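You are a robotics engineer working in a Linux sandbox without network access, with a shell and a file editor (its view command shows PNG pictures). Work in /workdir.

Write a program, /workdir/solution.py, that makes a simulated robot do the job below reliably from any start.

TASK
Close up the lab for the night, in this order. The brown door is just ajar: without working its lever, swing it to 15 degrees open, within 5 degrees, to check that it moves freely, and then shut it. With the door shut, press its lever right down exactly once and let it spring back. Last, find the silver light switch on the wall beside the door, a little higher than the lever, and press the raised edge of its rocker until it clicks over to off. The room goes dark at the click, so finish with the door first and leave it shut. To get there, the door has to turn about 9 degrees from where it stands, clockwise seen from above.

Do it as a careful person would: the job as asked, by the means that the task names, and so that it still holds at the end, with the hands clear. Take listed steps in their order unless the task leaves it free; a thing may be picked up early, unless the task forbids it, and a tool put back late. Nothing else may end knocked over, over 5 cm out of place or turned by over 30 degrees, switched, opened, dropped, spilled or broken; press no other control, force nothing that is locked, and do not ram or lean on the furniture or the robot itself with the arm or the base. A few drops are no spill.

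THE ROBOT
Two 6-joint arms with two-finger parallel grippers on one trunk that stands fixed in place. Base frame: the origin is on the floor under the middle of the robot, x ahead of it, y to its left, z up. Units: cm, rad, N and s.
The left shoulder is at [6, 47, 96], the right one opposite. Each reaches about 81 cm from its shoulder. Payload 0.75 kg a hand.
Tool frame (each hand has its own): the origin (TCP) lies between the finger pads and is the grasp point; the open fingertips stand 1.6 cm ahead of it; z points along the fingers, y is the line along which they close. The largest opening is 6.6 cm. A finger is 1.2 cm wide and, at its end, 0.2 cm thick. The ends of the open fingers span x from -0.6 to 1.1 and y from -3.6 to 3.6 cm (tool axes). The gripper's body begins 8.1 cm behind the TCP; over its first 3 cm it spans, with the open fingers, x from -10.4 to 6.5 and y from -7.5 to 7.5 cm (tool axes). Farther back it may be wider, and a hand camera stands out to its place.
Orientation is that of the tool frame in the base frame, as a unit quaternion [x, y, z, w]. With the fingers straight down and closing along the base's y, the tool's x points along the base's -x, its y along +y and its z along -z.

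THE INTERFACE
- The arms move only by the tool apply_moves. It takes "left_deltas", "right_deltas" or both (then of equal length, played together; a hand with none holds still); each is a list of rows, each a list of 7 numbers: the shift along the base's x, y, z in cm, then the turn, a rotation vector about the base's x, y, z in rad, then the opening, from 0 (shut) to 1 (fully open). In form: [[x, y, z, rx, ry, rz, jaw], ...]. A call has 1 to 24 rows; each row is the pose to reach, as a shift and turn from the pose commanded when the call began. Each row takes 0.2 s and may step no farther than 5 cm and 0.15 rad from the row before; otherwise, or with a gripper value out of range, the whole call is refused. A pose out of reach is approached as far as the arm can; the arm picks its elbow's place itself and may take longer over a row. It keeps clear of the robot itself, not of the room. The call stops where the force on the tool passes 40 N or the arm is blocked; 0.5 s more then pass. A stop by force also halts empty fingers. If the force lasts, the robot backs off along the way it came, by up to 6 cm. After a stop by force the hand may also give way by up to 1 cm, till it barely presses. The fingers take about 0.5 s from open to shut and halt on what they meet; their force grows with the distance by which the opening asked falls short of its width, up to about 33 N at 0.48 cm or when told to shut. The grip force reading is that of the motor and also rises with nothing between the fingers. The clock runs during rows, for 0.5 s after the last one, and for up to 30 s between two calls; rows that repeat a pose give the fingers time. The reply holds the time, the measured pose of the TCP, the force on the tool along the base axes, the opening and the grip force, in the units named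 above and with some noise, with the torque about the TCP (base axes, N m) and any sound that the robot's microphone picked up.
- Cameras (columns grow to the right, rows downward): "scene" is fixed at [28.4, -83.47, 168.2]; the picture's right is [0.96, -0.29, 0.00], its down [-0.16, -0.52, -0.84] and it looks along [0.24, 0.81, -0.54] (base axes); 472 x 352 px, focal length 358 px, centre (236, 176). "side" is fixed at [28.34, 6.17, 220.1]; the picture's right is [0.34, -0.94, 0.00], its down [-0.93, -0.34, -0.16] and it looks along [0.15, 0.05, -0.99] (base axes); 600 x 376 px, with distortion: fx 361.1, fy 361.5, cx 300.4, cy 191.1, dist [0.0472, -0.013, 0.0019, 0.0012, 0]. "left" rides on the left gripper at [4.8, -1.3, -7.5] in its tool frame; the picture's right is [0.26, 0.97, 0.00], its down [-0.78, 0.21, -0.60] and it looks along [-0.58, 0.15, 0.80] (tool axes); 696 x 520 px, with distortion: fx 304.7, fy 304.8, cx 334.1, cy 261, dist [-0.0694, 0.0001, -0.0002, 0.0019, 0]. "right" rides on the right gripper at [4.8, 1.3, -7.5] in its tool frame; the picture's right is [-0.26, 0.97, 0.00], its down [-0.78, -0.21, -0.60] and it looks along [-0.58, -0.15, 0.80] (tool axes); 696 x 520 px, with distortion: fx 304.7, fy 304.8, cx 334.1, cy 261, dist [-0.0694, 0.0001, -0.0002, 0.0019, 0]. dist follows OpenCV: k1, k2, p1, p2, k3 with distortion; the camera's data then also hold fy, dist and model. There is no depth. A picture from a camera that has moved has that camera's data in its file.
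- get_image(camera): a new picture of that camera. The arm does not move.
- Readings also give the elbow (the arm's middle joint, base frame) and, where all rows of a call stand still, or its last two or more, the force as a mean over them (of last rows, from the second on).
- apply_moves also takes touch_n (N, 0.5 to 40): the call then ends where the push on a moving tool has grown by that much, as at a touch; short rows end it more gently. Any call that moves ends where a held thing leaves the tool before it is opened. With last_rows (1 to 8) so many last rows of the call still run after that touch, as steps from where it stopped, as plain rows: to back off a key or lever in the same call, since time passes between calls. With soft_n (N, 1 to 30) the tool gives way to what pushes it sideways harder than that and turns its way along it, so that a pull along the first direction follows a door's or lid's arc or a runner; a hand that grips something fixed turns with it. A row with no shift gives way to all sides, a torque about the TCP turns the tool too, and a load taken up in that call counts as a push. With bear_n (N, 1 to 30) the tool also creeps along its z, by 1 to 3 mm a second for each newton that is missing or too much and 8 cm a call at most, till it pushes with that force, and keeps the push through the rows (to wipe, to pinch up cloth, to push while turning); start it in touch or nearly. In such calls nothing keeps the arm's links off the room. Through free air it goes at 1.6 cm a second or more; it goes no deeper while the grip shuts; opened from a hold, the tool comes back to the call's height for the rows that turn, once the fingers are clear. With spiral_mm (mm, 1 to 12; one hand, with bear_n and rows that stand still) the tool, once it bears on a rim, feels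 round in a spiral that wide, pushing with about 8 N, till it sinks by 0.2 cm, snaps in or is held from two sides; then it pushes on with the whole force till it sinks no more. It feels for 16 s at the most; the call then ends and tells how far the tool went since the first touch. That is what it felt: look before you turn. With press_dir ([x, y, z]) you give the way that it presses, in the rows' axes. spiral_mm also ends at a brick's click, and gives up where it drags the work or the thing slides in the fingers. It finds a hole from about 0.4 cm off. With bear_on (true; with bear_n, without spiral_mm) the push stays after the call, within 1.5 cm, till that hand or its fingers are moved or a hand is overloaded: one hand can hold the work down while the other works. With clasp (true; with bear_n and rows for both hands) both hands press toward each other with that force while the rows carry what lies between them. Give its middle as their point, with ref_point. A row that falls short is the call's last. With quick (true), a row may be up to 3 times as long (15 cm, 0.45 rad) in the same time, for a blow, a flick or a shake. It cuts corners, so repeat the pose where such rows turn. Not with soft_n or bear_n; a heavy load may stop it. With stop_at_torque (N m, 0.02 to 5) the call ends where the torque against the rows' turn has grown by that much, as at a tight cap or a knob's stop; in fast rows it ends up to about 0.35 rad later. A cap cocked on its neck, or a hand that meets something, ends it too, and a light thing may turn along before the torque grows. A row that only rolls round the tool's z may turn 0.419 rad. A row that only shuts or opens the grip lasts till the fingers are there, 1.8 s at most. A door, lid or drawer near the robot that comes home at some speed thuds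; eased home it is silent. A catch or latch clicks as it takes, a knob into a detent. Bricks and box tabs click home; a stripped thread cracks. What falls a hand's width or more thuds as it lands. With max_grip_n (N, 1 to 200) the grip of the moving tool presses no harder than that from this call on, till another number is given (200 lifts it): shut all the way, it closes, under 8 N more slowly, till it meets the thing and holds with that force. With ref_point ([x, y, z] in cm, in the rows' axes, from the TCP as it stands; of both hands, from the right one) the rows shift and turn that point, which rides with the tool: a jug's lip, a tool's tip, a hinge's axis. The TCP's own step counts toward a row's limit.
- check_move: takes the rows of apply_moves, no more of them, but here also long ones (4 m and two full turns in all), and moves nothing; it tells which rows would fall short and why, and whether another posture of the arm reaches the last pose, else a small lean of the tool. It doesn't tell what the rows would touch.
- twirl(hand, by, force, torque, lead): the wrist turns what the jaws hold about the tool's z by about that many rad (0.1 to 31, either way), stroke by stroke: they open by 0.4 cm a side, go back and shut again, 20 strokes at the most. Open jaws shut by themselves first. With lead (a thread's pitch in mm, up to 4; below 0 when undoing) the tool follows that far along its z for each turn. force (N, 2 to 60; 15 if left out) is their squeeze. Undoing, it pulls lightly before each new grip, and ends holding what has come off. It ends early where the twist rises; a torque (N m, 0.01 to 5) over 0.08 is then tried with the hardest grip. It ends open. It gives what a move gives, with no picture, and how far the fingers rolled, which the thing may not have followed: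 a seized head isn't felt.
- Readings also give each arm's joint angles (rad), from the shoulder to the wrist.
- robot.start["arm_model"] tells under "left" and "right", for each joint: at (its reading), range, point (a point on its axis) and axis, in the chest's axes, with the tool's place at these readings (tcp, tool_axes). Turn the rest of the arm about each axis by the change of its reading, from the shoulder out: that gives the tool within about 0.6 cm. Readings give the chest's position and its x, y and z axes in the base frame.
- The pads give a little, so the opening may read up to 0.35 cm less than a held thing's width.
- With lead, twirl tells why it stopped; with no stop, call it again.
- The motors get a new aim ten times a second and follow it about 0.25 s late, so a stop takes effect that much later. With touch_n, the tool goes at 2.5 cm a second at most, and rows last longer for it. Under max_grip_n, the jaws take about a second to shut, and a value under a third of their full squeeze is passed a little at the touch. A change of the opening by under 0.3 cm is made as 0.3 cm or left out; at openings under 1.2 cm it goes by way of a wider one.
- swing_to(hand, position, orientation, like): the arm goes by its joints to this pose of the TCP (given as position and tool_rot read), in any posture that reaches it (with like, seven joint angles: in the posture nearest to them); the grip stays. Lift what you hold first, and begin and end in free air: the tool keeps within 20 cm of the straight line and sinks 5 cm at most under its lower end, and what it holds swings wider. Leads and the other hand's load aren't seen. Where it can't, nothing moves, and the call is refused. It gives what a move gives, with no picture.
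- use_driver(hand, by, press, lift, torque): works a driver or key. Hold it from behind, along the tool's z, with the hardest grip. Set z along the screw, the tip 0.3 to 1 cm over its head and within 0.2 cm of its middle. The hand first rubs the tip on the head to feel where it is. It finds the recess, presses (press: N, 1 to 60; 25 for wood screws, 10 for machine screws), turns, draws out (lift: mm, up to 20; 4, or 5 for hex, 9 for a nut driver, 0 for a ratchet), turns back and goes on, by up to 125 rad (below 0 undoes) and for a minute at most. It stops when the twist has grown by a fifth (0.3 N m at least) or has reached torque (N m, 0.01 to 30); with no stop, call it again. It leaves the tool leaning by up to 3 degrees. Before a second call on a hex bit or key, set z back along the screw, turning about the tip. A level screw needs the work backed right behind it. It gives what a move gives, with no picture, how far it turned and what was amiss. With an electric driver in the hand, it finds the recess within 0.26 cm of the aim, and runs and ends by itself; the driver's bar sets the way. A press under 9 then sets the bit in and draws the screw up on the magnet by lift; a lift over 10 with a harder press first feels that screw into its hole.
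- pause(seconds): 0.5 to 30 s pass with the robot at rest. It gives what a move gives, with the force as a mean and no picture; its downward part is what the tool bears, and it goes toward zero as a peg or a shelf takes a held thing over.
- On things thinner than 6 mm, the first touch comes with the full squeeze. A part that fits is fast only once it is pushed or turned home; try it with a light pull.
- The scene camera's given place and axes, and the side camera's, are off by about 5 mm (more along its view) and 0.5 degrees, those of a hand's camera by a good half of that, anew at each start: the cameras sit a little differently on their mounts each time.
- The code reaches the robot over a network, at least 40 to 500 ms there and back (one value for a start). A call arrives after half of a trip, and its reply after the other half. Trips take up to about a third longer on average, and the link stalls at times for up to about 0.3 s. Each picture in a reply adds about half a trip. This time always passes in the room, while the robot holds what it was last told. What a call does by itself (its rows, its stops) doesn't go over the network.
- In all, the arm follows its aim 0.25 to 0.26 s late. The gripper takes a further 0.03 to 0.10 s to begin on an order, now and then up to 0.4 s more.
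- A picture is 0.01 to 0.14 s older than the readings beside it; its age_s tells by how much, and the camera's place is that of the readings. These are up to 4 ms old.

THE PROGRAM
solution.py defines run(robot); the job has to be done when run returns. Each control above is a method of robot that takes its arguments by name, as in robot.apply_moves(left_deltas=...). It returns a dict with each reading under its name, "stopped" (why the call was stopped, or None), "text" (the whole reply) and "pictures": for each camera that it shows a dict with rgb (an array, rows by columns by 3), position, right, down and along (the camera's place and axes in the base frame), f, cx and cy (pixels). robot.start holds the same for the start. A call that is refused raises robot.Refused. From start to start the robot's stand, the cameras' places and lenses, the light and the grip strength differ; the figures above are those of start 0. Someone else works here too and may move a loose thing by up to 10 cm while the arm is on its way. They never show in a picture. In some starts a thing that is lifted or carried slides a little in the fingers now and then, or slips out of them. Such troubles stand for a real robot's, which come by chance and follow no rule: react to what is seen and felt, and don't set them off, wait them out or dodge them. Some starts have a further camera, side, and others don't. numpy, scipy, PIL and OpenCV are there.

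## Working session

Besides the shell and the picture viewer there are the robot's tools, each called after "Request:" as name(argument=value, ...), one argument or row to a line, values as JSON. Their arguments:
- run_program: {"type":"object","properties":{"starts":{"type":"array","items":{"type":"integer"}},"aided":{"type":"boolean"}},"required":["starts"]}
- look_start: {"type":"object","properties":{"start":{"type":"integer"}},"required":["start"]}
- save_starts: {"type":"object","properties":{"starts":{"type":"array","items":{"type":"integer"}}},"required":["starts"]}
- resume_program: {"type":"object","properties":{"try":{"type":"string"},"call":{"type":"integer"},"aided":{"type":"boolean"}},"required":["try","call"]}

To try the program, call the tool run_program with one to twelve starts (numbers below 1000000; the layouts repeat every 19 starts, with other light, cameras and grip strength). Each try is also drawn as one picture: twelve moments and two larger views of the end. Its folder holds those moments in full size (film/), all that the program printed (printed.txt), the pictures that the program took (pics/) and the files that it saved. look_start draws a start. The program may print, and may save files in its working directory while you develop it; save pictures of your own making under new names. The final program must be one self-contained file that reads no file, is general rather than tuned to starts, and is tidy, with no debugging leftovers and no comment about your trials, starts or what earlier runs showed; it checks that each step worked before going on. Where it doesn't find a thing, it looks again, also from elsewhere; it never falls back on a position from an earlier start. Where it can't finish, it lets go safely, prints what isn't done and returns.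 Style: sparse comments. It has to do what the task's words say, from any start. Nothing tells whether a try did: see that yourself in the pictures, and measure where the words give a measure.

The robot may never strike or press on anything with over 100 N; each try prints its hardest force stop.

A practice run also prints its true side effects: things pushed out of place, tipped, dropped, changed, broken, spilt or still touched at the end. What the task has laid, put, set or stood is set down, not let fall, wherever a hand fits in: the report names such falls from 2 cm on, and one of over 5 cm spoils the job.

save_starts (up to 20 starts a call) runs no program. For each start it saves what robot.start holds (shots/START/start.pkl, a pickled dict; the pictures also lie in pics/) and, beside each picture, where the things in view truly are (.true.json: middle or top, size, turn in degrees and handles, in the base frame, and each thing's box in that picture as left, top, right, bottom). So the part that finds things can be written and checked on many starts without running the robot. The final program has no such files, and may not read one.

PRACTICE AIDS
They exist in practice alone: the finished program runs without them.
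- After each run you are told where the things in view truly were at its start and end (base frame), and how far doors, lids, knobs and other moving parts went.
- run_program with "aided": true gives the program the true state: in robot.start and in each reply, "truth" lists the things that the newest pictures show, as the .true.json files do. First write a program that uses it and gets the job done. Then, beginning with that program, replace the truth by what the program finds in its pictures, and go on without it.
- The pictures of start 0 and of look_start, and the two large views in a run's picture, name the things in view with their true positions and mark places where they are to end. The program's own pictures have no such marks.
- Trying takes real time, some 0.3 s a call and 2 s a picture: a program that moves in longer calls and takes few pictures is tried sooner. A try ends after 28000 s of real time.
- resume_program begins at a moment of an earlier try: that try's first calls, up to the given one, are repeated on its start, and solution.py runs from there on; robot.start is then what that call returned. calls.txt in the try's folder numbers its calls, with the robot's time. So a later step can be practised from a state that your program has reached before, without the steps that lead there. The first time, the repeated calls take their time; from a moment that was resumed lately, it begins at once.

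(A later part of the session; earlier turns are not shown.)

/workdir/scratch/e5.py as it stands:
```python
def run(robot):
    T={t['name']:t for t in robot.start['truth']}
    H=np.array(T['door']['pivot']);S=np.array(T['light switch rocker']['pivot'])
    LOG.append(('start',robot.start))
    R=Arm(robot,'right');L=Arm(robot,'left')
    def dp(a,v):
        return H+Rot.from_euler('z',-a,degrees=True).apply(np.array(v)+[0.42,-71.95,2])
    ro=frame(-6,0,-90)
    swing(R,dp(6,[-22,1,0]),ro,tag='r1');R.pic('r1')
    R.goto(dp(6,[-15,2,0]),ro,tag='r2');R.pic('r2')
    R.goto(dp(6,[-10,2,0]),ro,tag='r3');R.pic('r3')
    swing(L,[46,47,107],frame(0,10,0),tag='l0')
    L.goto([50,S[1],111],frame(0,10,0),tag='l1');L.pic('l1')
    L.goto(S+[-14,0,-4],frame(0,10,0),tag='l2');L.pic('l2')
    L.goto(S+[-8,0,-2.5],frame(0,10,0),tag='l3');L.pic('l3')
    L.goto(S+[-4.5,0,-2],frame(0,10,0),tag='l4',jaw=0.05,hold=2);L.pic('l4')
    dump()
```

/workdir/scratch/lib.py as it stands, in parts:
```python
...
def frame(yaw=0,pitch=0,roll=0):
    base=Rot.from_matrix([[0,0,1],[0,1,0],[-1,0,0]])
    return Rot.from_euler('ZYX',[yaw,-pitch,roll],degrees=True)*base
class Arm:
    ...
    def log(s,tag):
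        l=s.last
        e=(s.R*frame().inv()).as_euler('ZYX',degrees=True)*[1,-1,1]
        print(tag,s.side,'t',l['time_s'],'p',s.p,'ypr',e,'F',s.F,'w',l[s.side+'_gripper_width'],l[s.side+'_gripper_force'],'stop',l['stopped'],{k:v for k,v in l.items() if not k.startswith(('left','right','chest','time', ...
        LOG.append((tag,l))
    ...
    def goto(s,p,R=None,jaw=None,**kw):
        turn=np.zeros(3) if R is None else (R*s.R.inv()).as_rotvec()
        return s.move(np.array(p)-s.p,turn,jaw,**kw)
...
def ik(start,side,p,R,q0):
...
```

Request:
run_program(
  starts=[1,2,3,5,8,9,11,13,14,15],
  aided=true,
)

```text
start 1: the program crashed; ended at 7 s after 7 calls; force stops 0; side effects: none; picture: runs/010_start1/film.png
truly, at the start (base frame, cm): door middle [73.1, -25.0, 99.9], turned to 6.0 degrees (shut 0.0, open 100.0); door lever middle [70.1, -53.7, 102.1], turned to -0.0 degrees (shut 0.0, open 40.0); light switch rocker middle [73.4, 40.0, 119.3], turned to 7.0 degrees (shut -7.0, open 7.0)
truly, at the end (base frame, cm): door middle [73.1, -25.0, 99.9], turned to 6.0 degrees (shut 0.0, open 100.0); door lever middle [70.1, -53.7, 102.1], turned to -0.0 degrees (shut 0.0, open 40.0); light switch rocker middle [73.4, 40.0, 119.3], turned to 7.0 degrees (shut -7.0, open 7.0)
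truly, parts that move: door turns from 0 (shut) to 100 (open) degrees: 6 at the start, 6 to 6 on the way, 6 at the end; door lever turns from 0 (shut) to 40 (open) degrees: -0 at the start, -0 to -0 on the way, -0 at the end; light switch rocker turns from -7 (shut) to 7 (open) degrees: 7 at the start, 7 to 7 on the way, 7 at the end
r1 right t 4.0 p [ 46.02 -54.01 101.77] ypr [ -5.96  -0.69 -89.92] F [ 3.7 -0.1  5.1] w 6.61 0.0 stop None {} [('door', 6.0), (' lever', -0.0), ('rocker', 7.0)]
   q [-0.25 -0.09  0.    2.61 -0.17 -0.96 -1.47] 2.436427366409291e-14 [-0.239, -0.089, 0.0, 2.609, -0.164, -0.942, -1.473]
r2 right t 5.3 p [ 52.51 -54.03 101.64] ypr [ -6.19  -0.11 -90.01] F [-9.9  0.6  2.5] w 6.61 0.0 stop None {} [('door', 6.0), (' lever', -0.0), ('rocker', 7.0)]
r3 right t 6.6 p [ 58.1  -54.29 101.88] ypr [ -5.91  -0.16 -90.18] F [-11.8   2.6   3.2] w 6.61 0.1 stop None {} [('door', 6.0), (' lever', -0.0), ('rocker', 7.0)]
Traceback (most recent call last):
  File "solution.py", line 76, in run
    swing(L,[46,47,107],frame(0,10,0),tag='l0')
    ~~~~~^^^^^^^^^^^^^^^^^^^^^^^^^^^^^^^^^^^^^^
  File "solution.py", line 63, in swing
    A.last=A.r.swing_to(hand=A.side,position=[float(v) for v in p],orientation=[float(v) for v in R.as_quat()],like=[float(v) for v in q])
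           ~~~~~~~~~~~~^^^^^^^^^^^^^^^^^^^^^^^^^^^^^^^^^^^^^^^^^^^^^^^^^^^^^^^^^^^^^^^^^^^^^^^^^^^^^^^^^^^^^^^^^^^^^^^^^^^^^^^^^^^^^^^^^^^
Refused: it found no way there; nothing moved

start 2: the program crashed; ended at 7 s after 7 calls; force stops 0; side effects: none; picture: runs/010_start2/film.png
truly, at the start (base frame, cm): door middle [73.1, -20.0, 99.9], turned to 6.0 degrees (shut 0.0, open 100.0); door lever middle [70.1, -48.7, 102.1], turned to -0.0 degrees (shut 0.0, open 40.0); light switch rocker middle [73.4, 45.0, 119.3], turned to 7.0 degrees (shut -7.0, open 7.0)
truly, at the end (base frame, cm): door middle [73.1, -20.0, 99.9], turned to 6.0 degrees (shut 0.0, open 100.0); door lever middle [70.1, -48.7, 102.1], turned to -0.0 degrees (shut 0.0, open 40.0); light switch rocker middle [73.4, 45.0, 119.3], turned to 7.0 degrees (shut -7.0, open 7.0)
truly, parts that move: door turns from 0 (shut) to 100 (open) degrees: 6 at the start, 6 to 6 on the way, 6 at the end; door lever turns from 0 (shut) to 40 (open) degrees: -0 at the start, -0 to -0 on the way, -0 at the end; light switch rocker turns from -7 (shut) to 7 (open) degrees: 7 at the start, 7 to 7 on the way, 7 at the end
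r1 right t 4.0 p [ 46.   -49.09 101.91] ypr [ -5.9   -0.52 -89.85] F [ 2.5 -1.3  9.3] w 6.59 0.0 stop None {} [('door', 6.0), (' lever', -0.0), ('rocker', 7.0)]
   q [-0.   -0.11  0.    2.63  0.13 -0.96 -1.65] 4.848815649618032e-14 [0.0, -0.11, 0.0, 2.628, 0.129, -0.942, -1.646]
r2 right t 5.5 p [ 52.5  -48.97 101.58] ypr [ -6.13  -0.27 -90.3 ] F [-12.2  -1.    1.8] w 6.59 0.0 stop None {} [('door', 6.0), (' lever', -0.0), ('rocker', 7.0)]
r3 right t 6.7 p [ 57.9  -49.08 101.89] ypr [ -6.02   0.06 -90.05] F [-13.1   1.    2.1] w 6.59 0.1 stop None {} [('door', 6.0), (' lever', -0.0), ('rocker', 7.0)]
Traceback (most recent call last):
  File "solution.py", line 76, in run
    swing(L,[46,47,107],frame(0,10,0),tag='l0')
    ~~~~~^^^^^^^^^^^^^^^^^^^^^^^^^^^^^^^^^^^^^^
  File "solution.py", line 63, in swing
    A.last=A.r.swing_to(hand=A.side,position=[float(v) for v in p],orientation=[float(v) for v in R.as_quat()],like=[float(v) for v in q])
           ~~~~~~~~~~~~^^^^^^^^^^^^^^^^^^^^^^^^^^^^^^^^^^^^^^^^^^^^^^^^^^^^^^^^^^^^^^^^^^^^^^^^^^^^^^^^^^^^^^^^^^^^^^^^^^^^^^^^^^^^^^^^^^^
Refused: it found no way there; nothing moved

start 3: the program crashed; ended at 7 s after 7 calls; force stops 0; side effects: none; picture: runs/010_start3/film.png
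truly, at the start (base frame, cm): door middle [73.1, -15.0, 99.9], turned to 6.0 degrees (shut 0.0, open 100.0); door lever middle [70.1, -43.7, 102.1], turned to -0.0 degrees (shut 0.0, open 40.0); light switch rocker middle [73.4, 50.0, 119.3], turned to 7.0 degrees (shut -7.0, open 7.0)
truly, at the end (base frame, cm): door middle [73.1, -15.0, 99.9], turned to 6.0 degrees (shut 0.0, open 100.0); door lever middle [70.1, -43.7, 102.1], turned to -0.0 degrees (shut 0.0, open 40.0); light switch rocker middle [73.4, 50.0, 119.3], turned to 7.0 degrees (shut -7.0, open 7.0)
truly, parts that move: door turns from 0 (shut) to 100 (open) degrees: 6 at the start, 6 to 6 on the way, 6 at the end; door lever turns from 0 (shut) to 40 (open) degrees: -0 at the start, -0 to -0 on the way, -0 at the end; light switch rocker turns from -7 (shut) to 7 (open) degrees: 7 at the start, 7 to 7 on the way, 7 at the end
r1 right t 4.0 p [ 46.01 -44.12 101.88] ypr [ -5.85  -0.34 -90.13] F [ 2.2 -1.2  6. ] w 6.61 0.0 stop None {} [('door', 6.0), (' lever', -0.0), ('rocker', 7.0)]
   q [ 0.24 -0.09  0.    2.61  0.42 -0.99 -1.81] 3.368476477954787e-12 [0.241, -0.089, 0.0, 2.609, 0.417, -0.984, -1.812]
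r2 right t 5.3 p [ 52.49 -43.81 101.58] ypr [ -6.02  -0.63 -90.09] F [-11.1  -0.1   2. ] w 6.61 0.0 stop None {} [('door', 6.0), (' lever', -0.0), ('rocker', 7.0)]
r3 right t 6.5 p [ 58.05 -44.4  101.82] ypr [ -6.02  -0.28 -90.19] F [-12.3  -0.6   3.6] w 6.61 0.0 stop None {} [('door', 6.0), (' lever', -0.0), ('rocker', 7.0)]
Traceback (most recent call last):
  File "solution.py", line 76, in run
    swing(L,[46,47,107],frame(0,10,0),tag='l0')
    ~~~~~^^^^^^^^^^^^^^^^^^^^^^^^^^^^^^^^^^^^^^
  File "solution.py", line 63, in swing
    A.last=A.r.swing_to(hand=A.side,position=[float(v) for v in p],orientation=[float(v) for v in R.as_quat()],like=[float(v) for v in q])
           ~~~~~~~~~~~~^^^^^^^^^^^^^^^^^^^^^^^^^^^^^^^^^^^^^^^^^^^^^^^^^^^^^^^^^^^^^^^^^^^^^^^^^^^^^^^^^^^^^^^^^^^^^^^^^^^^^^^^^^^^^^^^^^^
Refused: it found no way there; nothing moved

start 5: the program crashed; ended at 8 s after 7 calls; force stops 0; side effects: none; picture: runs/010_start5/film.png
truly, at the start (base frame, cm): door middle [73.1, -20.0, 99.9], turned to 6.0 degrees (shut 0.0, open 100.0); door lever middle [70.1, -48.7, 102.1], turned to -0.0 degrees (shut 0.0, open 40.0); light switch rocker middle [73.4, 45.0, 119.3], turned to 7.0 degrees (shut -7.0, open 7.0)
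truly, at the end (base frame, cm): door middle [73.1, -20.0, 99.9], turned to 6.0 degrees (shut 0.0, open 100.0); door lever middle [70.1, -48.7, 102.1], turned to -0.0 degrees (shut 0.0, open 40.0); light switch rocker middle [73.4, 45.0, 119.3], turned to 7.0 degrees (shut -7.0, open 7.0)
truly, parts that move: door turns from 0 (shut) to 100 (open) degrees: 6 at the start, 6 to 6 on the way, 6 at the end; door lever turns from 0 (shut) to 40 (open) degrees: -0 at the start, -0 to -0 on the way, -0 at the end; light switch rocker turns from -7 (shut) to 7 (open) degrees: 7 at the start, 7 to 7 on the way, 7 at the end
r1 right t 4.0 p [ 46.   -49.1  101.91] ypr [ -5.9   -0.42 -89.73] F [ 2.2 -0.7  8.2] w 6.61 0.0 stop None {} [('door', 6.0), (' lever', -0.0), ('rocker', 7.0)]
   q [-0.   -0.11  0.    2.63  0.13 -0.96 -1.65] 6.254054908221949e-14 [-0.002, -0.108, 0.0, 2.628, 0.126, -0.948, -1.639]
r2 right t 5.7 p [ 52.45 -48.96 101.68] ypr [ -5.91  -0.62 -90.2 ] F [-10.9  -1.8   2.2] w 6.61 0.1 stop None {} [('door', 6.0), (' lever', -0.0), ('rocker', 7.0)]
r3 right t 7.1 p [ 58.07 -49.28 101.69] ypr [ -6.25   0.07 -90.28] F [-11.6   1.2   2.4] w 6.61 0.0 stop None {} [('door', 6.0), (' lever', -0.0), ('rocker', 7.0)]
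Traceback (most recent call last):
  File "solution.py", line 76, in run
    swing(L,[46,47,107],frame(0,10,0),tag='l0')
    ~~~~~^^^^^^^^^^^^^^^^^^^^^^^^^^^^^^^^^^^^^^
  File "solution.py", line 63, in swing
    A.last=A.r.swing_to(hand=A.side,position=[float(v) for v in p],orientation=[float(v) for v in R.as_quat()],like=[float(v) for v in q])
           ~~~~~~~~~~~~^^^^^^^^^^^^^^^^^^^^^^^^^^^^^^^^^^^^^^^^^^^^^^^^^^^^^^^^^^^^^^^^^^^^^^^^^^^^^^^^^^^^^^^^^^^^^^^^^^^^^^^^^^^^^^^^^^^
Refused: it found no way there; nothing moved

start 8: the program crashed; ended at 7 s after 7 calls; force stops 0; side effects: none; picture: runs/010_start8/film.png
truly, at the start (base frame, cm): door middle [73.1, -20.0, 99.9], turned to 6.0 degrees (shut 0.0, open 100.0); door lever middle [70.1, -48.7, 102.1], turned to -0.0 degrees (shut 0.0, open 40.0); light switch rocker middle [73.4, 45.0, 119.3], turned to 7.0 degrees (shut -7.0, open 7.0)
truly, at the end (base frame, cm): door middle [73.1, -20.0, 99.9], turned to 6.0 degrees (shut 0.0, open 100.0); door lever middle [70.1, -48.7, 102.1], turned to -0.0 degrees (shut 0.0, open 40.0); light switch rocker middle [73.4, 45.0, 119.3], turned to 7.0 degrees (shut -7.0, open 7.0)
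truly, parts that move: door turns from 0 (shut) to 100 (open) degrees: 6 at the start, 6 to 6 on the way, 6 at the end; door lever turns from 0 (shut) to 40 (open) degrees: -0 at the start, -0 to -0 on the way, -0 at the end; light switch rocker turns from -7 (shut) to 7 (open) degrees: 7 at the start, 7 to 7 on the way, 7 at the end
r1 right t 4.0 p [ 45.99 -49.09 101.97] ypr [ -6.07  -0.35 -89.9 ] F [2.1 1.1 8.8] w 6.59 0.1 stop None {} [('door', 6.0), (' lever', -0.0), ('rocker', 7.0)]
   q [ 0.   -0.11  0.    2.63  0.13 -0.96 -1.65] 8.623824840392843e-14 [0.002, -0.11, 0.0, 2.628, 0.133, -0.946, -1.646]
r2 right t 5.2 p [ 52.37 -49.05 101.44] ypr [ -6.13  -0.28 -90.07] F [-13.6  -2.4   0.4] w 6.59 0.0 stop None {} [('door', 6.0), (' lever', -0.0), ('rocker', 7.0)]
r3 right t 6.5 p [ 58.21 -49.15 101.81] ypr [ -5.68  -0.39 -90.19] F [-13.3   0.8   3.3] w 6.59 0.0 stop None {} [('door', 6.0), (' lever', -0.0), ('rocker', 7.0)]
Traceback (most recent call last):
  File "solution.py", line 76, in run
    swing(L,[46,47,107],frame(0,10,0),tag='l0')
    ~~~~~^^^^^^^^^^^^^^^^^^^^^^^^^^^^^^^^^^^^^^
  File "solution.py", line 63, in swing
    A.last=A.r.swing_to(hand=A.side,position=[float(v) for v in p],orientation=[float(v) for v in R.as_quat()],like=[float(v) for v in q])
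           ~~~~~~~~~~~~^^^^^^^^^^^^^^^^^^^^^^^^^^^^^^^^^^^^^^^^^^^^^^^^^^^^^^^^^^^^^^^^^^^^^^^^^^^^^^^^^^^^^^^^^^^^^^^^^^^^^^^^^^^^^^^^^^^
Refused: it found no way there; nothing moved

start 9: the program crashed; ended at 8 s after 7 calls; force stops 0; side effects: none; picture: runs/010_start9/film.png
truly, at the start (base frame, cm): door middle [73.1, -25.0, 99.9], turned to 6.0 degrees (shut 0.0, open 100.0); door lever middle [70.1, -53.7, 102.1], turned to -0.0 degrees (shut 0.0, open 40.0); light switch rocker middle [73.4, 40.0, 119.3], turned to 7.0 degrees (shut -7.0, open 7.0)
truly, at the end (base frame, cm): door middle [73.1, -25.0, 99.9], turned to 6.0 degrees (shut 0.0, open 100.0); door lever middle [70.1, -53.7, 102.1], turned to -0.0 degrees (shut 0.0, open 40.0); light switch rocker middle [73.4, 40.0, 119.3], turned to 7.0 degrees (shut -7.0, open 7.0)
truly, parts that move: door turns from 0 (shut) to 100 (open) degrees: 6 at the start, 6 to 6 on the way, 6 at the end; door lever turns from 0 (shut) to 40 (open) degrees: -0 at the start, -0 to -0 on the way, -0 at the end; light switch rocker turns from -7 (shut) to 7 (open) degrees: 7 at the start, 7 to 7 on the way, 7 at the end
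r1 right t 4.1 p [ 45.99 -54.05 101.91] ypr [ -5.9   -0.4  -89.96] F [2.3 0.8 8.4] w 6.6 0.0 stop None {} [('door', 6.0), (' lever', -0.0), ('rocker', 7.0)]
   q [-0.24 -0.09  0.    2.61 -0.17 -0.96 -1.47] 4.3269651615525156e-14 [-0.243, -0.089, 0.0, 2.608, -0.171, -0.948, -1.47]
r2 right t 5.8 p [ 52.32 -53.79 101.66] ypr [ -6.02  -0.53 -89.74] F [-11.6   0.9   1.6] w 6.6 0.1 stop None {} [('door', 6.0), (' lever', -0.0), ('rocker', 7.0)]
r3 right t 7.4 p [ 58.03 -54.47 101.8 ] ypr [ -6.13   0.07 -90.17] F [-12.9   0.3   1.2] w 6.6 0.0 stop None {} [('door', 6.0), (' lever', -0.0), ('rocker', 7.0)]
Traceback (most recent call last):
  File "solution.py", line 76, in run
    swing(L,[46,47,107],frame(0,10,0),tag='l0')
    ~~~~~^^^^^^^^^^^^^^^^^^^^^^^^^^^^^^^^^^^^^^
  File "solution.py", line 63, in swing
    A.last=A.r.swing_to(hand=A.side,position=[float(v) for v in p],orientation=[float(v) for v in R.as_quat()],like=[float(v) for v in q])
           ~~~~~~~~~~~~^^^^^^^^^^^^^^^^^^^^^^^^^^^^^^^^^^^^^^^^^^^^^^^^^^^^^^^^^^^^^^^^^^^^^^^^^^^^^^^^^^^^^^^^^^^^^^^^^^^^^^^^^^^^^^^^^^^
Refused: it found no way there; nothing moved

start 11: the program crashed; ended at 9 s after 7 calls; force stops 0; side effects: none; picture: runs/010_start11/film.png
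truly, at the start (base frame, cm): door middle [73.1, -20.0, 99.9], turned to 6.0 degrees (shut 0.0, open 100.0); door lever middle [70.1, -48.7, 102.1], turned to -0.0 degrees (shut 0.0, open 40.0); light switch rocker middle [73.4, 45.0, 119.3], turned to 7.0 degrees (shut -7.0, open 7.0)
truly, at the end (base frame, cm): door middle [73.1, -20.0, 99.9], turned to 6.0 degrees (shut 0.0, open 100.0); door lever middle [70.1, -48.7, 102.1], turned to -0.0 degrees (shut 0.0, open 40.0); light switch rocker middle [73.4, 45.0, 119.3], turned to 7.0 degrees (shut -7.0, open 7.0)
truly, parts that move: door turns from 0 (shut) to 100 (open) degrees: 6 at the start, 6 to 6 on the way, 6 at the end; door lever turns from 0 (shut) to 40 (open) degrees: -0 at the start, -0 to -0 on the way, -0 at the end; light switch rocker turns from -7 (shut) to 7 (open) degrees: 7 at the start, 7 to 7 on the way, 7 at the end
r1 right t 4.1 p [ 45.98 -49.04 101.96] ypr [ -6.02  -0.29 -89.96] F [ 2.4 -1.3  8.9] w 6.61 0.0 stop None {} [('door', 6.0), (' lever', -0.0), ('rocker', 7.0)]
   q [ 0.   -0.11  0.    2.63  0.13 -0.96 -1.65] 8.04123431363426e-14 [0.002, -0.108, 0.0, 2.628, 0.131, -0.949, -1.648]
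r2 right t 6.0 p [ 52.5  -48.98 101.48] ypr [ -6.19  -0.69 -90.04] F [-11.7  -1.7   1.6] w 6.61 0.1 stop None {} [('door', 6.0), (' lever', -0.0), ('rocker', 7.0)]
r3 right t 7.7 p [ 58.01 -49.13 101.84] ypr [ -5.62  -0.11 -90.01] F [-12.    1.3   2.1] w 6.61 0.1 stop None {} [('door', 6.0), (' lever', -0.0), ('rocker', 7.0)]
Traceback (most recent call last):
  File "solution.py", line 76, in run
    swing(L,[46,47,107],frame(0,10,0),tag='l0')
    ~~~~~^^^^^^^^^^^^^^^^^^^^^^^^^^^^^^^^^^^^^^
  File "solution.py", line 63, in swing
    A.last=A.r.swing_to(hand=A.side,position=[float(v) for v in p],orientation=[float(v) for v in R.as_quat()],like=[float(v) for v in q])
           ~~~~~~~~~~~~^^^^^^^^^^^^^^^^^^^^^^^^^^^^^^^^^^^^^^^^^^^^^^^^^^^^^^^^^^^^^^^^^^^^^^^^^^^^^^^^^^^^^^^^^^^^^^^^^^^^^^^^^^^^^^^^^^^
Refused: it found no way there; nothing moved

start 13: the program crashed; ended at 7 s after 7 calls; force stops 0; side effects: none; picture: runs/010_start13/film.png
truly, at the start (base frame, cm): door middle [73.1, -20.0, 99.9], turned to 6.0 degrees (shut 0.0, open 100.0); door lever middle [70.1, -48.7, 102.1], turned to -0.0 degrees (shut 0.0, open 40.0); light switch rocker middle [73.4, 45.0, 119.3], turned to 7.0 degrees (shut -7.0, open 7.0)
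truly, at the end (base frame, cm): door middle [73.1, -20.0, 99.9], turned to 6.0 degrees (shut 0.0, open 100.0); door lever middle [70.1, -48.7, 102.1], turned to -0.0 degrees (shut 0.0, open 40.0); light switch rocker middle [73.4, 45.0, 119.3], turned to 7.0 degrees (shut -7.0, open 7.0)
truly, parts that move: door turns from 0 (shut) to 100 (open) degrees: 6 at the start, 6 to 6 on the way, 6 at the end; door lever turns from 0 (shut) to 40 (open) degrees: -0 at the start, -0 to -0 on the way, -0 at the end; light switch rocker turns from -7 (shut) to 7 (open) degrees: 7 at the start, 7 to 7 on the way, 7 at the end
r1 right t 4.0 p [ 46.02 -49.05 101.92] ypr [ -5.73  -0.46 -89.91] F [1.3 1.2 8.4] w 6.59 0.0 stop None {} [('door', 6.0), (' lever', -0.0), ('rocker', 7.0)]
   q [-0.   -0.11  0.    2.63  0.13 -0.96 -1.65] 5.440319392072568e-14 [-0.002, -0.11, 0.0, 2.628, 0.122, -0.942, -1.641]
r2 right t 5.3 p [ 52.53 -49.01 101.58] ypr [ -6.3   -0.57 -90.15] F [-10.9  -0.3   1. ] w 6.59 0.0 stop None {} [('door', 6.0), (' lever', -0.0), ('rocker', 7.0)]
r3 right t 6.4 p [ 58.04 -49.16 101.81] ypr [ -5.79   0.06 -90.05] F [-10.7   1.3   2.1] w 6.59 0.0 stop None {} [('door', 6.0), (' lever', -0.0), ('rocker', 7.0)]
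Traceback (most recent call last):
  File "solution.py", line 76, in run
    swing(L,[46,47,107],frame(0,10,0),tag='l0')
    ~~~~~^^^^^^^^^^^^^^^^^^^^^^^^^^^^^^^^^^^^^^
  File "solution.py", line 63, in swing
    A.last=A.r.swing_to(hand=A.side,position=[float(v) for v in p],orientation=[float(v) for v in R.as_quat()],like=[float(v) for v in q])
           ~~~~~~~~~~~~^^^^^^^^^^^^^^^^^^^^^^^^^^^^^^^^^^^^^^^^^^^^^^^^^^^^^^^^^^^^^^^^^^^^^^^^^^^^^^^^^^^^^^^^^^^^^^^^^^^^^^^^^^^^^^^^^^^
Refused: it found no way there; nothing moved

start 14: the program crashed; ended at 10 s after 7 calls; force stops 0; side effects: none; picture: runs/010_start14/film.png
truly, at the start (base frame, cm): door middle [73.1, -20.0, 99.9], turned to 6.0 degrees (shut 0.0, open 100.0); door lever middle [70.1, -48.7, 102.1], turned to -0.0 degrees (shut 0.0, open 40.0); light switch rocker middle [73.4, 45.0, 119.3], turned to 7.0 degrees (shut -7.0, open 7.0)
truly, at the end (base frame, cm): door middle [73.1, -20.0, 99.9], turned to 6.0 degrees (shut 0.0, open 100.0); door lever middle [70.1, -48.7, 102.1], turned to -0.0 degrees (shut 0.0, open 40.0); light switch rocker middle [73.4, 45.0, 119.3], turned to 7.0 degrees (shut -7.0, open 7.0)
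truly, parts that move: door turns from 0 (shut) to 100 (open) degrees: 6 at the start, 6 to 6 on the way, 6 at the end; door lever turns from 0 (shut) to 40 (open) degrees: -0 at the start, -0 to -0 on the way, -0 at the end; light switch rocker turns from -7 (shut) to 7 (open) degrees: 7 at the start, 7 to 7 on the way, 7 at the end
r1 right t 4.2 p [ 45.97 -49.06 101.96] ypr [ -5.79  -0.41 -89.85] F [0.4 1.6 9.3] w 6.59 0.1 stop None {} [('door', 6.0), (' lever', -0.0), ('rocker', 7.0)]
   q [-0.   -0.11  0.    2.63  0.13 -0.96 -1.65] 4.915618228156592e-14 [-0.002, -0.112, 0.0, 2.63, 0.124, -0.942, -1.641]
r2 right t 6.6 p [ 52.6  -49.05 101.67] ypr [ -6.25  -0.4  -90.08] F [-10.6  -1.7   2. ] w 6.59 0.1 stop None {} [('door', 6.0), (' lever', -0.0), ('rocker', 7.0)]
r3 right t 8.8 p [ 57.89 -49.25 101.85] ypr [ -5.68  -0.04 -90.29] F [-11.2   1.9   2.6] w 6.59 0.1 stop None {} [('door', 6.0), (' lever', -0.0), ('rocker', 7.0)]
Traceback (most recent call last):
  File "solution.py", line 76, in run
    swing(L,[46,47,107],frame(0,10,0),tag='l0')
    ~~~~~^^^^^^^^^^^^^^^^^^^^^^^^^^^^^^^^^^^^^^
  File "solution.py", line 63, in swing
    A.last=A.r.swing_to(hand=A.side,position=[float(v) for v in p],orientation=[float(v) for v in R.as_quat()],like=[float(v) for v in q])
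           ~~~~~~~~~~~~^^^^^^^^^^^^^^^^^^^^^^^^^^^^^^^^^^^^^^^^^^^^^^^^^^^^^^^^^^^^^^^^^^^^^^^^^^^^^^^^^^^^^^^^^^^^^^^^^^^^^^^^^^^^^^^^^^^
Refused: it found no way there; nothing moved

start 15: the program crashed; ended at 10 s after 7 calls; force stops 0; side effects: none; picture: runs/010_start15/film.png
truly, at the start (base frame, cm): door middle [73.1, -20.0, 99.9], turned to 6.0 degrees (shut 0.0, open 100.0); door lever middle [70.1, -48.7, 102.1], turned to -0.0 degrees (shut 0.0, open 40.0); light switch rocker middle [73.4, 45.0, 119.3], turned to 7.0 degrees (shut -7.0, open 7.0)
truly, at the end (base frame, cm): door middle [73.1, -20.0, 99.9], turned to 6.0 degrees (shut 0.0, open 100.0); door lever middle [70.1, -48.7, 102.1], turned to -0.0 degrees (shut 0.0, open 40.0); light switch rocker middle [73.4, 45.0, 119.3], turned to 7.0 degrees (shut -7.0, open 7.0)
truly, parts that move: door turns from 0 (shut) to 100 (open) degrees: 6 at the start, 6 to 6 on the way, 6 at the end; door lever turns from 0 (shut) to 40 (open) degrees: -0 at the start, -0 to -0 on the way, -0 at the end; light switch rocker turns from -7 (shut) to 7 (open) degrees: 7 at the start, 7 to 7 on the way, 7 at the end
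r1 right t 4.2 p [ 45.98 -49.02 101.91] ypr [ -5.67  -0.19 -89.61] F [2.9 0.7 8. ] w 6.59 0.0 stop None {} [('door', 6.0), (' lever', -0.0), ('rocker', 7.0)]
   q [-0.   -0.11  0.    2.63  0.13 -0.96 -1.65] 5.056819087213311e-14 [-0.002, -0.106, 0.0, 2.63, 0.122, -0.953, -1.635]
r2 right t 6.7 p [ 52.53 -48.96 101.55] ypr [ -6.36  -0.73 -90.33] F [-13.2  -1.5   1.4] w 6.59 0.1 stop None {} [('door', 6.0), (' lever', -0.0), ('rocker', 7.0)]
r3 right t 8.8 p [ 57.95 -49.19 101.81] ypr [ -5.73   0.13 -90.22] F [-13.3   1.4   2.4] w 6.59 0.1 stop None {} [('door', 6.0), (' lever', -0.0), ('rocker', 7.0)]
Traceback (most recent call last):
  File "solution.py", line 76, in run
    swing(L,[46,47,107],frame(0,10,0),tag='l0')
    ~~~~~^^^^^^^^^^^^^^^^^^^^^^^^^^^^^^^^^^^^^^
  File "solution.py", line 63, in swing
    A.last=A.r.swing_to(hand=A.side,position=[float(v) for v in p],orientation=[float(v) for v in R.as_quat()],like=[float(v) for v in q])
           ~~~~~~~~~~~~^^^^^^^^^^^^^^^^^^^^^^^^^^^^^^^^^^^^^^^^^^^^^^^^^^^^^^^^^^^^^^^^^^^^^^^^^^^^^^^^^^^^^^^^^^^^^^^^^^^^^^^^^^^^^^^^^^^
Refused: it found no way there; nothing moved
```

```bash
cd /workdir; cat > scratch/e6.py <<'E'
def run(robot):
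    L=Arm(robot,'left')
    home=L.p;hR=L.R;hq=L.last['left_joint angles']
    for p,a in [((46,47,107),10),((46,47,107),5),((46,47,107),0),((50,50,112),5),((50,50,112),10),((46,47,100),0),((46,47,112),5),((50,40,112),5)]:
        R=frame(0,a,0);q,e=ik(robot.start,'left',np.array(p,float),R,(0,0,0,2,0,-0.6,0))
        try:
            r=robot.swing_to(hand='left',position=list(map(float,p)),orientation=R.as_quat().tolist(),like=q.tolist());print(p,a,'ok',r['left_joint angles'])
            try: robot.swing_to(hand='left',position=home.tolist(),orientation=hR.as_quat().tolist(),like=hq)
            except robot.Refused as x: print('  back refused')
        except robot.Refused as x: print(p,a,x,q)
    L.last=robot.pause(seconds=.5)
    L.goto([46,47,108],frame(0,10,0),tag='rows');print(L.last['left_joint angles'])
E
cat scratch/lib.py scratch/e6.py > solution.py
```

```text
(no output)
```

Request:
run_program(
  starts=[1],
  aided=true,
)

```text
start 1: the program ran to its end; ended at 50 s after 16 calls; force stops 0; side effects: none; picture: runs/011_start1/film.png
truly, at the start (base frame, cm): door middle [73.1, -25.0, 99.9], turned to 6.0 degrees (shut 0.0, open 100.0); door lever middle [70.1, -53.7, 102.1], turned to -0.0 degrees (shut 0.0, open 40.0); light switch rocker middle [73.4, 40.0, 119.3], turned to 7.0 degrees (shut -7.0, open 7.0)
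truly, at the end (base frame, cm): door middle [73.1, -25.0, 99.9], turned to 6.0 degrees (shut 0.0, open 100.0); door lever middle [70.1, -53.7, 102.1], turned to -0.0 degrees (shut 0.0, open 40.0); light switch rocker middle [73.4, 40.0, 119.3], turned to 7.0 degrees (shut -7.0, open 7.0)
truly, parts that move: door turns from 0 (shut) to 100 (open) degrees: 6 at the start, 6 to 6 on the way, 6 at the end; door lever turns from 0 (shut) to 40 (open) degrees: -0 at the start, -0 to -0 on the way, -0 at the end; light switch rocker turns from -7 (shut) to 7 (open) degrees: 7 at the start, 7 to 7 on the way, 7 at the end
(46, 47, 107) 10 it found no way there; nothing moved [ 0.   -0.16  0.    2.61  0.   -1.05 -0.  ]
(46, 47, 107) 5 ok [0.0, -0.23, 0.0, 2.587, 0.005, -0.86, -0.003]
(46, 47, 107) 0 ok [0.0, -0.286, 0.0, 2.562, 0.002, -0.702, -0.003]
(50, 50, 112) 5 ok [-0.122, -0.227, 0.0, 2.37, -0.208, -0.661, 0.173]
(50, 50, 112) 10 it found no way there; nothing moved [-0.12 -0.18  0.    2.39 -0.16 -0.83  0.13]
(46, 47, 100) 0 ok [0.0, -0.021, 0.0, 2.648, 0.0, -1.049, -0.002]
(46, 47, 112) 5 ok [0.0, -0.349, 0.0, 2.498, 0.003, -0.627, -0.002]
(50, 40, 112) 5 ok [0.281, -0.199, 0.0, 2.344, 0.442, -0.705, -0.372]
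rows left t 50.1 p [ 45.66  47.11 108.93] ypr [ 0.05 11.03 -0.49] F [0.3 1.4 6.4] w 6.61 0.1 stop None {} [('door', 6.0), (' lever', -0.0), ('rocker', 7.0)]
[-0.003, -0.225, 0.0, 2.594, -0.003, -0.99, 0.01]
```

```bash
cd /workdir; sed -i "s/swing(L,\[46,47,107\],frame(0,10,0)/swing(L,[46,47,110],frame(0,0,0)/; s/^    dump()/    dump()/" scratch/e5.py; (cat scratch/lib.py; echo "print=lambda *a,**k:None"; cat scratch/e5.py) > solution.py
```

```text
(no output)
```

Request:
run_program(
  starts=[1,3,5,8,9,11,13,15],
  aided=true,
)

```text
start 1: the program ran to its end; ended at 16 s after 15 calls; force stops 0; side effects: none; picture: runs/012_start1/film.png
truly, at the start (base frame, cm): door middle [73.1, -25.0, 99.9], turned to 6.0 degrees (shut 0.0, open 100.0); door lever middle [70.1, -53.7, 102.1], turned to -0.0 degrees (shut 0.0, open 40.0); light switch rocker middle [73.4, 40.0, 119.3], turned to 7.0 degrees (shut -7.0, open 7.0)
truly, at the end (base frame, cm): door middle [73.1, -25.0, 99.9], turned to 6.0 degrees (shut 0.0, open 100.0); door lever middle [70.1, -53.7, 102.1], turned to -0.0 degrees (shut 0.0, open 40.0); light switch rocker middle [73.4, 40.0, 119.3], turned to 7.0 degrees (shut -7.0, open 7.0)
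truly, parts that move: door turns from 0 (shut) to 100 (open) degrees: 6 at the start, 6 to 6 on the way, 6 at the end; door lever turns from 0 (shut) to 40 (open) degrees: -0 at the start, -0 to -0 on the way, -0 at the end; light switch rocker turns from -7 (shut) to 7 (open) degrees: 7 at the start, 7 to 7 on the way, 7 at the end

start 3: the program ran to its end; ended at 15 s after 15 calls; force stops 0; side effects: none; picture: runs/012_start3/film.png
truly, at the start (base frame, cm): door middle [73.1, -15.0, 99.9], turned to 6.0 degrees (shut 0.0, open 100.0); door lever middle [70.1, -43.7, 102.1], turned to -0.0 degrees (shut 0.0, open 40.0); light switch rocker middle [73.4, 50.0, 119.3], turned to 7.0 degrees (shut -7.0, open 7.0)
truly, at the end (base frame, cm): door middle [73.1, -15.0, 99.9], turned to 6.0 degrees (shut 0.0, open 100.0); door lever middle [70.1, -43.7, 102.1], turned to -0.0 degrees (shut 0.0, open 40.0); light switch rocker middle [73.4, 50.0, 119.3], turned to 7.0 degrees (shut -7.0, open 7.0)
truly, parts that move: door turns from 0 (shut) to 100 (open) degrees: 6 at the start, 6 to 6 on the way, 6 at the end; door lever turns from 0 (shut) to 40 (open) degrees: -0 at the start, -0 to -0 on the way, -0 at the end; light switch rocker turns from -7 (shut) to 7 (open) degrees: 7 at the start, 7 to 7 on the way, 7 at the end

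start 5: the program ran to its end; ended at 18 s after 15 calls; force stops 0; side effects: none; picture: runs/012_start5/film.png
truly, at the start (base frame, cm): door middle [73.1, -20.0, 99.9], turned to 6.0 degrees (shut 0.0, open 100.0); door lever middle [70.1, -48.7, 102.1], turned to -0.0 degrees (shut 0.0, open 40.0); light switch rocker middle [73.4, 45.0, 119.3], turned to 7.0 degrees (shut -7.0, open 7.0)
truly, at the end (base frame, cm): door middle [73.1, -20.0, 99.9], turned to 6.0 degrees (shut 0.0, open 100.0); door lever middle [70.1, -48.7, 102.1], turned to -0.0 degrees (shut 0.0, open 40.0); light switch rocker middle [73.4, 45.0, 119.3], turned to 7.0 degrees (shut -7.0, open 7.0)
truly, parts that move: door turns from 0 (shut) to 100 (open) degrees: 6 at the start, 6 to 6 on the way, 6 at the end; door lever turns from 0 (shut) to 40 (open) degrees: -0 at the start, -0 to -0 on the way, -0 at the end; light switch rocker turns from -7 (shut) to 7 (open) degrees: 7 at the start, 7 to 7 on the way, 7 at the end

start 8: the program ran to its end; ended at 15 s after 15 calls; force stops 0; side effects: none; picture: runs/012_start8/film.png
truly, at the start (base frame, cm): door middle [73.1, -20.0, 99.9], turned to 6.0 degrees (shut 0.0, open 100.0); door lever middle [70.1, -48.7, 102.1], turned to -0.0 degrees (shut 0.0, open 40.0); light switch rocker middle [73.4, 45.0, 119.3], turned to 7.0 degrees (shut -7.0, open 7.0)
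truly, at the end (base frame, cm): door middle [73.1, -20.0, 99.9], turned to 6.0 degrees (shut 0.0, open 100.0); door lever middle [70.1, -48.7, 102.1], turned to -0.0 degrees (shut 0.0, open 40.0); light switch rocker middle [73.4, 45.0, 119.3], turned to 7.0 degrees (shut -7.0, open 7.0)
truly, parts that move: door turns from 0 (shut) to 100 (open) degrees: 6 at the start, 6 to 6 on the way, 6 at the end; door lever turns from 0 (shut) to 40 (open) degrees: -0 at the start, -0 to -0 on the way, -0 at the end; light switch rocker turns from -7 (shut) to 7 (open) degrees: 7 at the start, 7 to 7 on the way, 7 at the end

start 9: the program ran to its end; ended at 19 s after 15 calls; force stops 0; side effects: none; picture: runs/012_start9/film.png
truly, at the start (base frame, cm): door middle [73.1, -25.0, 99.9], turned to 6.0 degrees (shut 0.0, open 100.0); door lever middle [70.1, -53.7, 102.1], turned to -0.0 degrees (shut 0.0, open 40.0); light switch rocker middle [73.4, 40.0, 119.3], turned to 7.0 degrees (shut -7.0, open 7.0)
truly, at the end (base frame, cm): door middle [73.1, -25.0, 99.9], turned to 6.0 degrees (shut 0.0, open 100.0); door lever middle [70.1, -53.7, 102.1], turned to -0.0 degrees (shut 0.0, open 40.0); light switch rocker middle [73.4, 40.0, 119.3], turned to 7.0 degrees (shut -7.0, open 7.0)
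truly, parts that move: door turns from 0 (shut) to 100 (open) degrees: 6 at the start, 6 to 6 on the way, 6 at the end; door lever turns from 0 (shut) to 40 (open) degrees: -0 at the start, -0 to -0 on the way, -0 at the end; light switch rocker turns from -7 (shut) to 7 (open) degrees: 7 at the start, 7 to 7 on the way, 7 at the end

start 11: the program ran to its end; ended at 20 s after 15 calls; force stops 0; side effects: none; picture: runs/012_start11/film.png
truly, at the start (base frame, cm): door middle [73.1, -20.0, 99.9], turned to 6.0 degrees (shut 0.0, open 100.0); door lever middle [70.1, -48.7, 102.1], turned to -0.0 degrees (shut 0.0, open 40.0); light switch rocker middle [73.4, 45.0, 119.3], turned to 7.0 degrees (shut -7.0, open 7.0)
truly, at the end (base frame, cm): door middle [73.1, -20.0, 99.9], turned to 6.0 degrees (shut 0.0, open 100.0); door lever middle [70.1, -48.7, 102.1], turned to -0.0 degrees (shut 0.0, open 40.0); light switch rocker middle [73.4, 45.0, 119.3], turned to 7.0 degrees (shut -7.0, open 7.0)
truly, parts that move: door turns from 0 (shut) to 100 (open) degrees: 6 at the start, 6 to 6 on the way, 6 at the end; door lever turns from 0 (shut) to 40 (open) degrees: -0 at the start, -0 to -0 on the way, -0 at the end; light switch rocker turns from -7 (shut) to 7 (open) degrees: 7 at the start, 7 to 7 on the way, 7 at the end

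start 13: the program ran to its end; ended at 16 s after 15 calls; force stops 0; side effects: none; picture: runs/012_start13/film.png
truly, at the start (base frame, cm): door middle [73.1, -20.0, 99.9], turned to 6.0 degrees (shut 0.0, open 100.0); door lever middle [70.1, -48.7, 102.1], turned to -0.0 degrees (shut 0.0, open 40.0); light switch rocker middle [73.4, 45.0, 119.3], turned to 7.0 degrees (shut -7.0, open 7.0)
truly, at the end (base frame, cm): door middle [73.1, -20.0, 99.9], turned to 6.0 degrees (shut 0.0, open 100.0); door lever middle [70.1, -48.7, 102.1], turned to -0.0 degrees (shut 0.0, open 40.0); light switch rocker middle [73.4, 45.0, 119.3], turned to 7.0 degrees (shut -7.0, open 7.0)
truly, parts that move: door turns from 0 (shut) to 100 (open) degrees: 6 at the start, 6 to 6 on the way, 6 at the end; door lever turns from 0 (shut) to 40 (open) degrees: -0 at the start, -0 to -0 on the way, -0 at the end; light switch rocker turns from -7 (shut) to 7 (open) degrees: 7 at the start, 7 to 7 on the way, 7 at the end

start 15: the program ran to its end; ended at 23 s after 15 calls; force stops 0; side effects: none; picture: runs/012_start15/film.png
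truly, at the start (base frame, cm): door middle [73.1, -20.0, 99.9], turned to 6.0 degrees (shut 0.0, open 100.0); door lever middle [70.1, -48.7, 102.1], turned to -0.0 degrees (shut 0.0, open 40.0); light switch rocker middle [73.4, 45.0, 119.3], turned to 7.0 degrees (shut -7.0, open 7.0)
truly, at the end (base frame, cm): door middle [73.1, -20.0, 99.9], turned to 6.0 degrees (shut 0.0, open 100.0); door lever middle [70.1, -48.7, 102.1], turned to -0.0 degrees (shut 0.0, open 40.0); light switch rocker middle [73.4, 45.0, 119.3], turned to 7.0 degrees (shut -7.0, open 7.0)
truly, parts that move: door turns from 0 (shut) to 100 (open) degrees: 6 at the start, 6 to 6 on the way, 6 at the end; door lever turns from 0 (shut) to 40 (open) degrees: -0 at the start, -0 to -0 on the way, -0 at the end; light switch rocker turns from -7 (shut) to 7 (open) degrees: 7 at the start, 7 to 7 on the way, 7 at the end
```

```bash
cd /workdir; cat > scratch/t3.py <<'E'
import pickle,cv2,numpy as np
rows=[]
for s in (1,3,5,8,9,11,13,15):
    L=pickle.load(open(f'runs/012_start{s}/log.pkl','rb'))
    ims=[r['pictures']['left']['rgb'][40:300,180:470,::-1] for t,r in L if t[0]=='l' and 'left' in r.get('pictures',{})]
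    rows.append(np.vstack(ims))
cv2.imwrite('scratch/c.png',cv2.resize(np.hstack(rows),None,fx=.85,fy=.85,interpolation=cv2.INTER_AREA))
E
python3 scratch/t3.py
```

```text
(no output)
```

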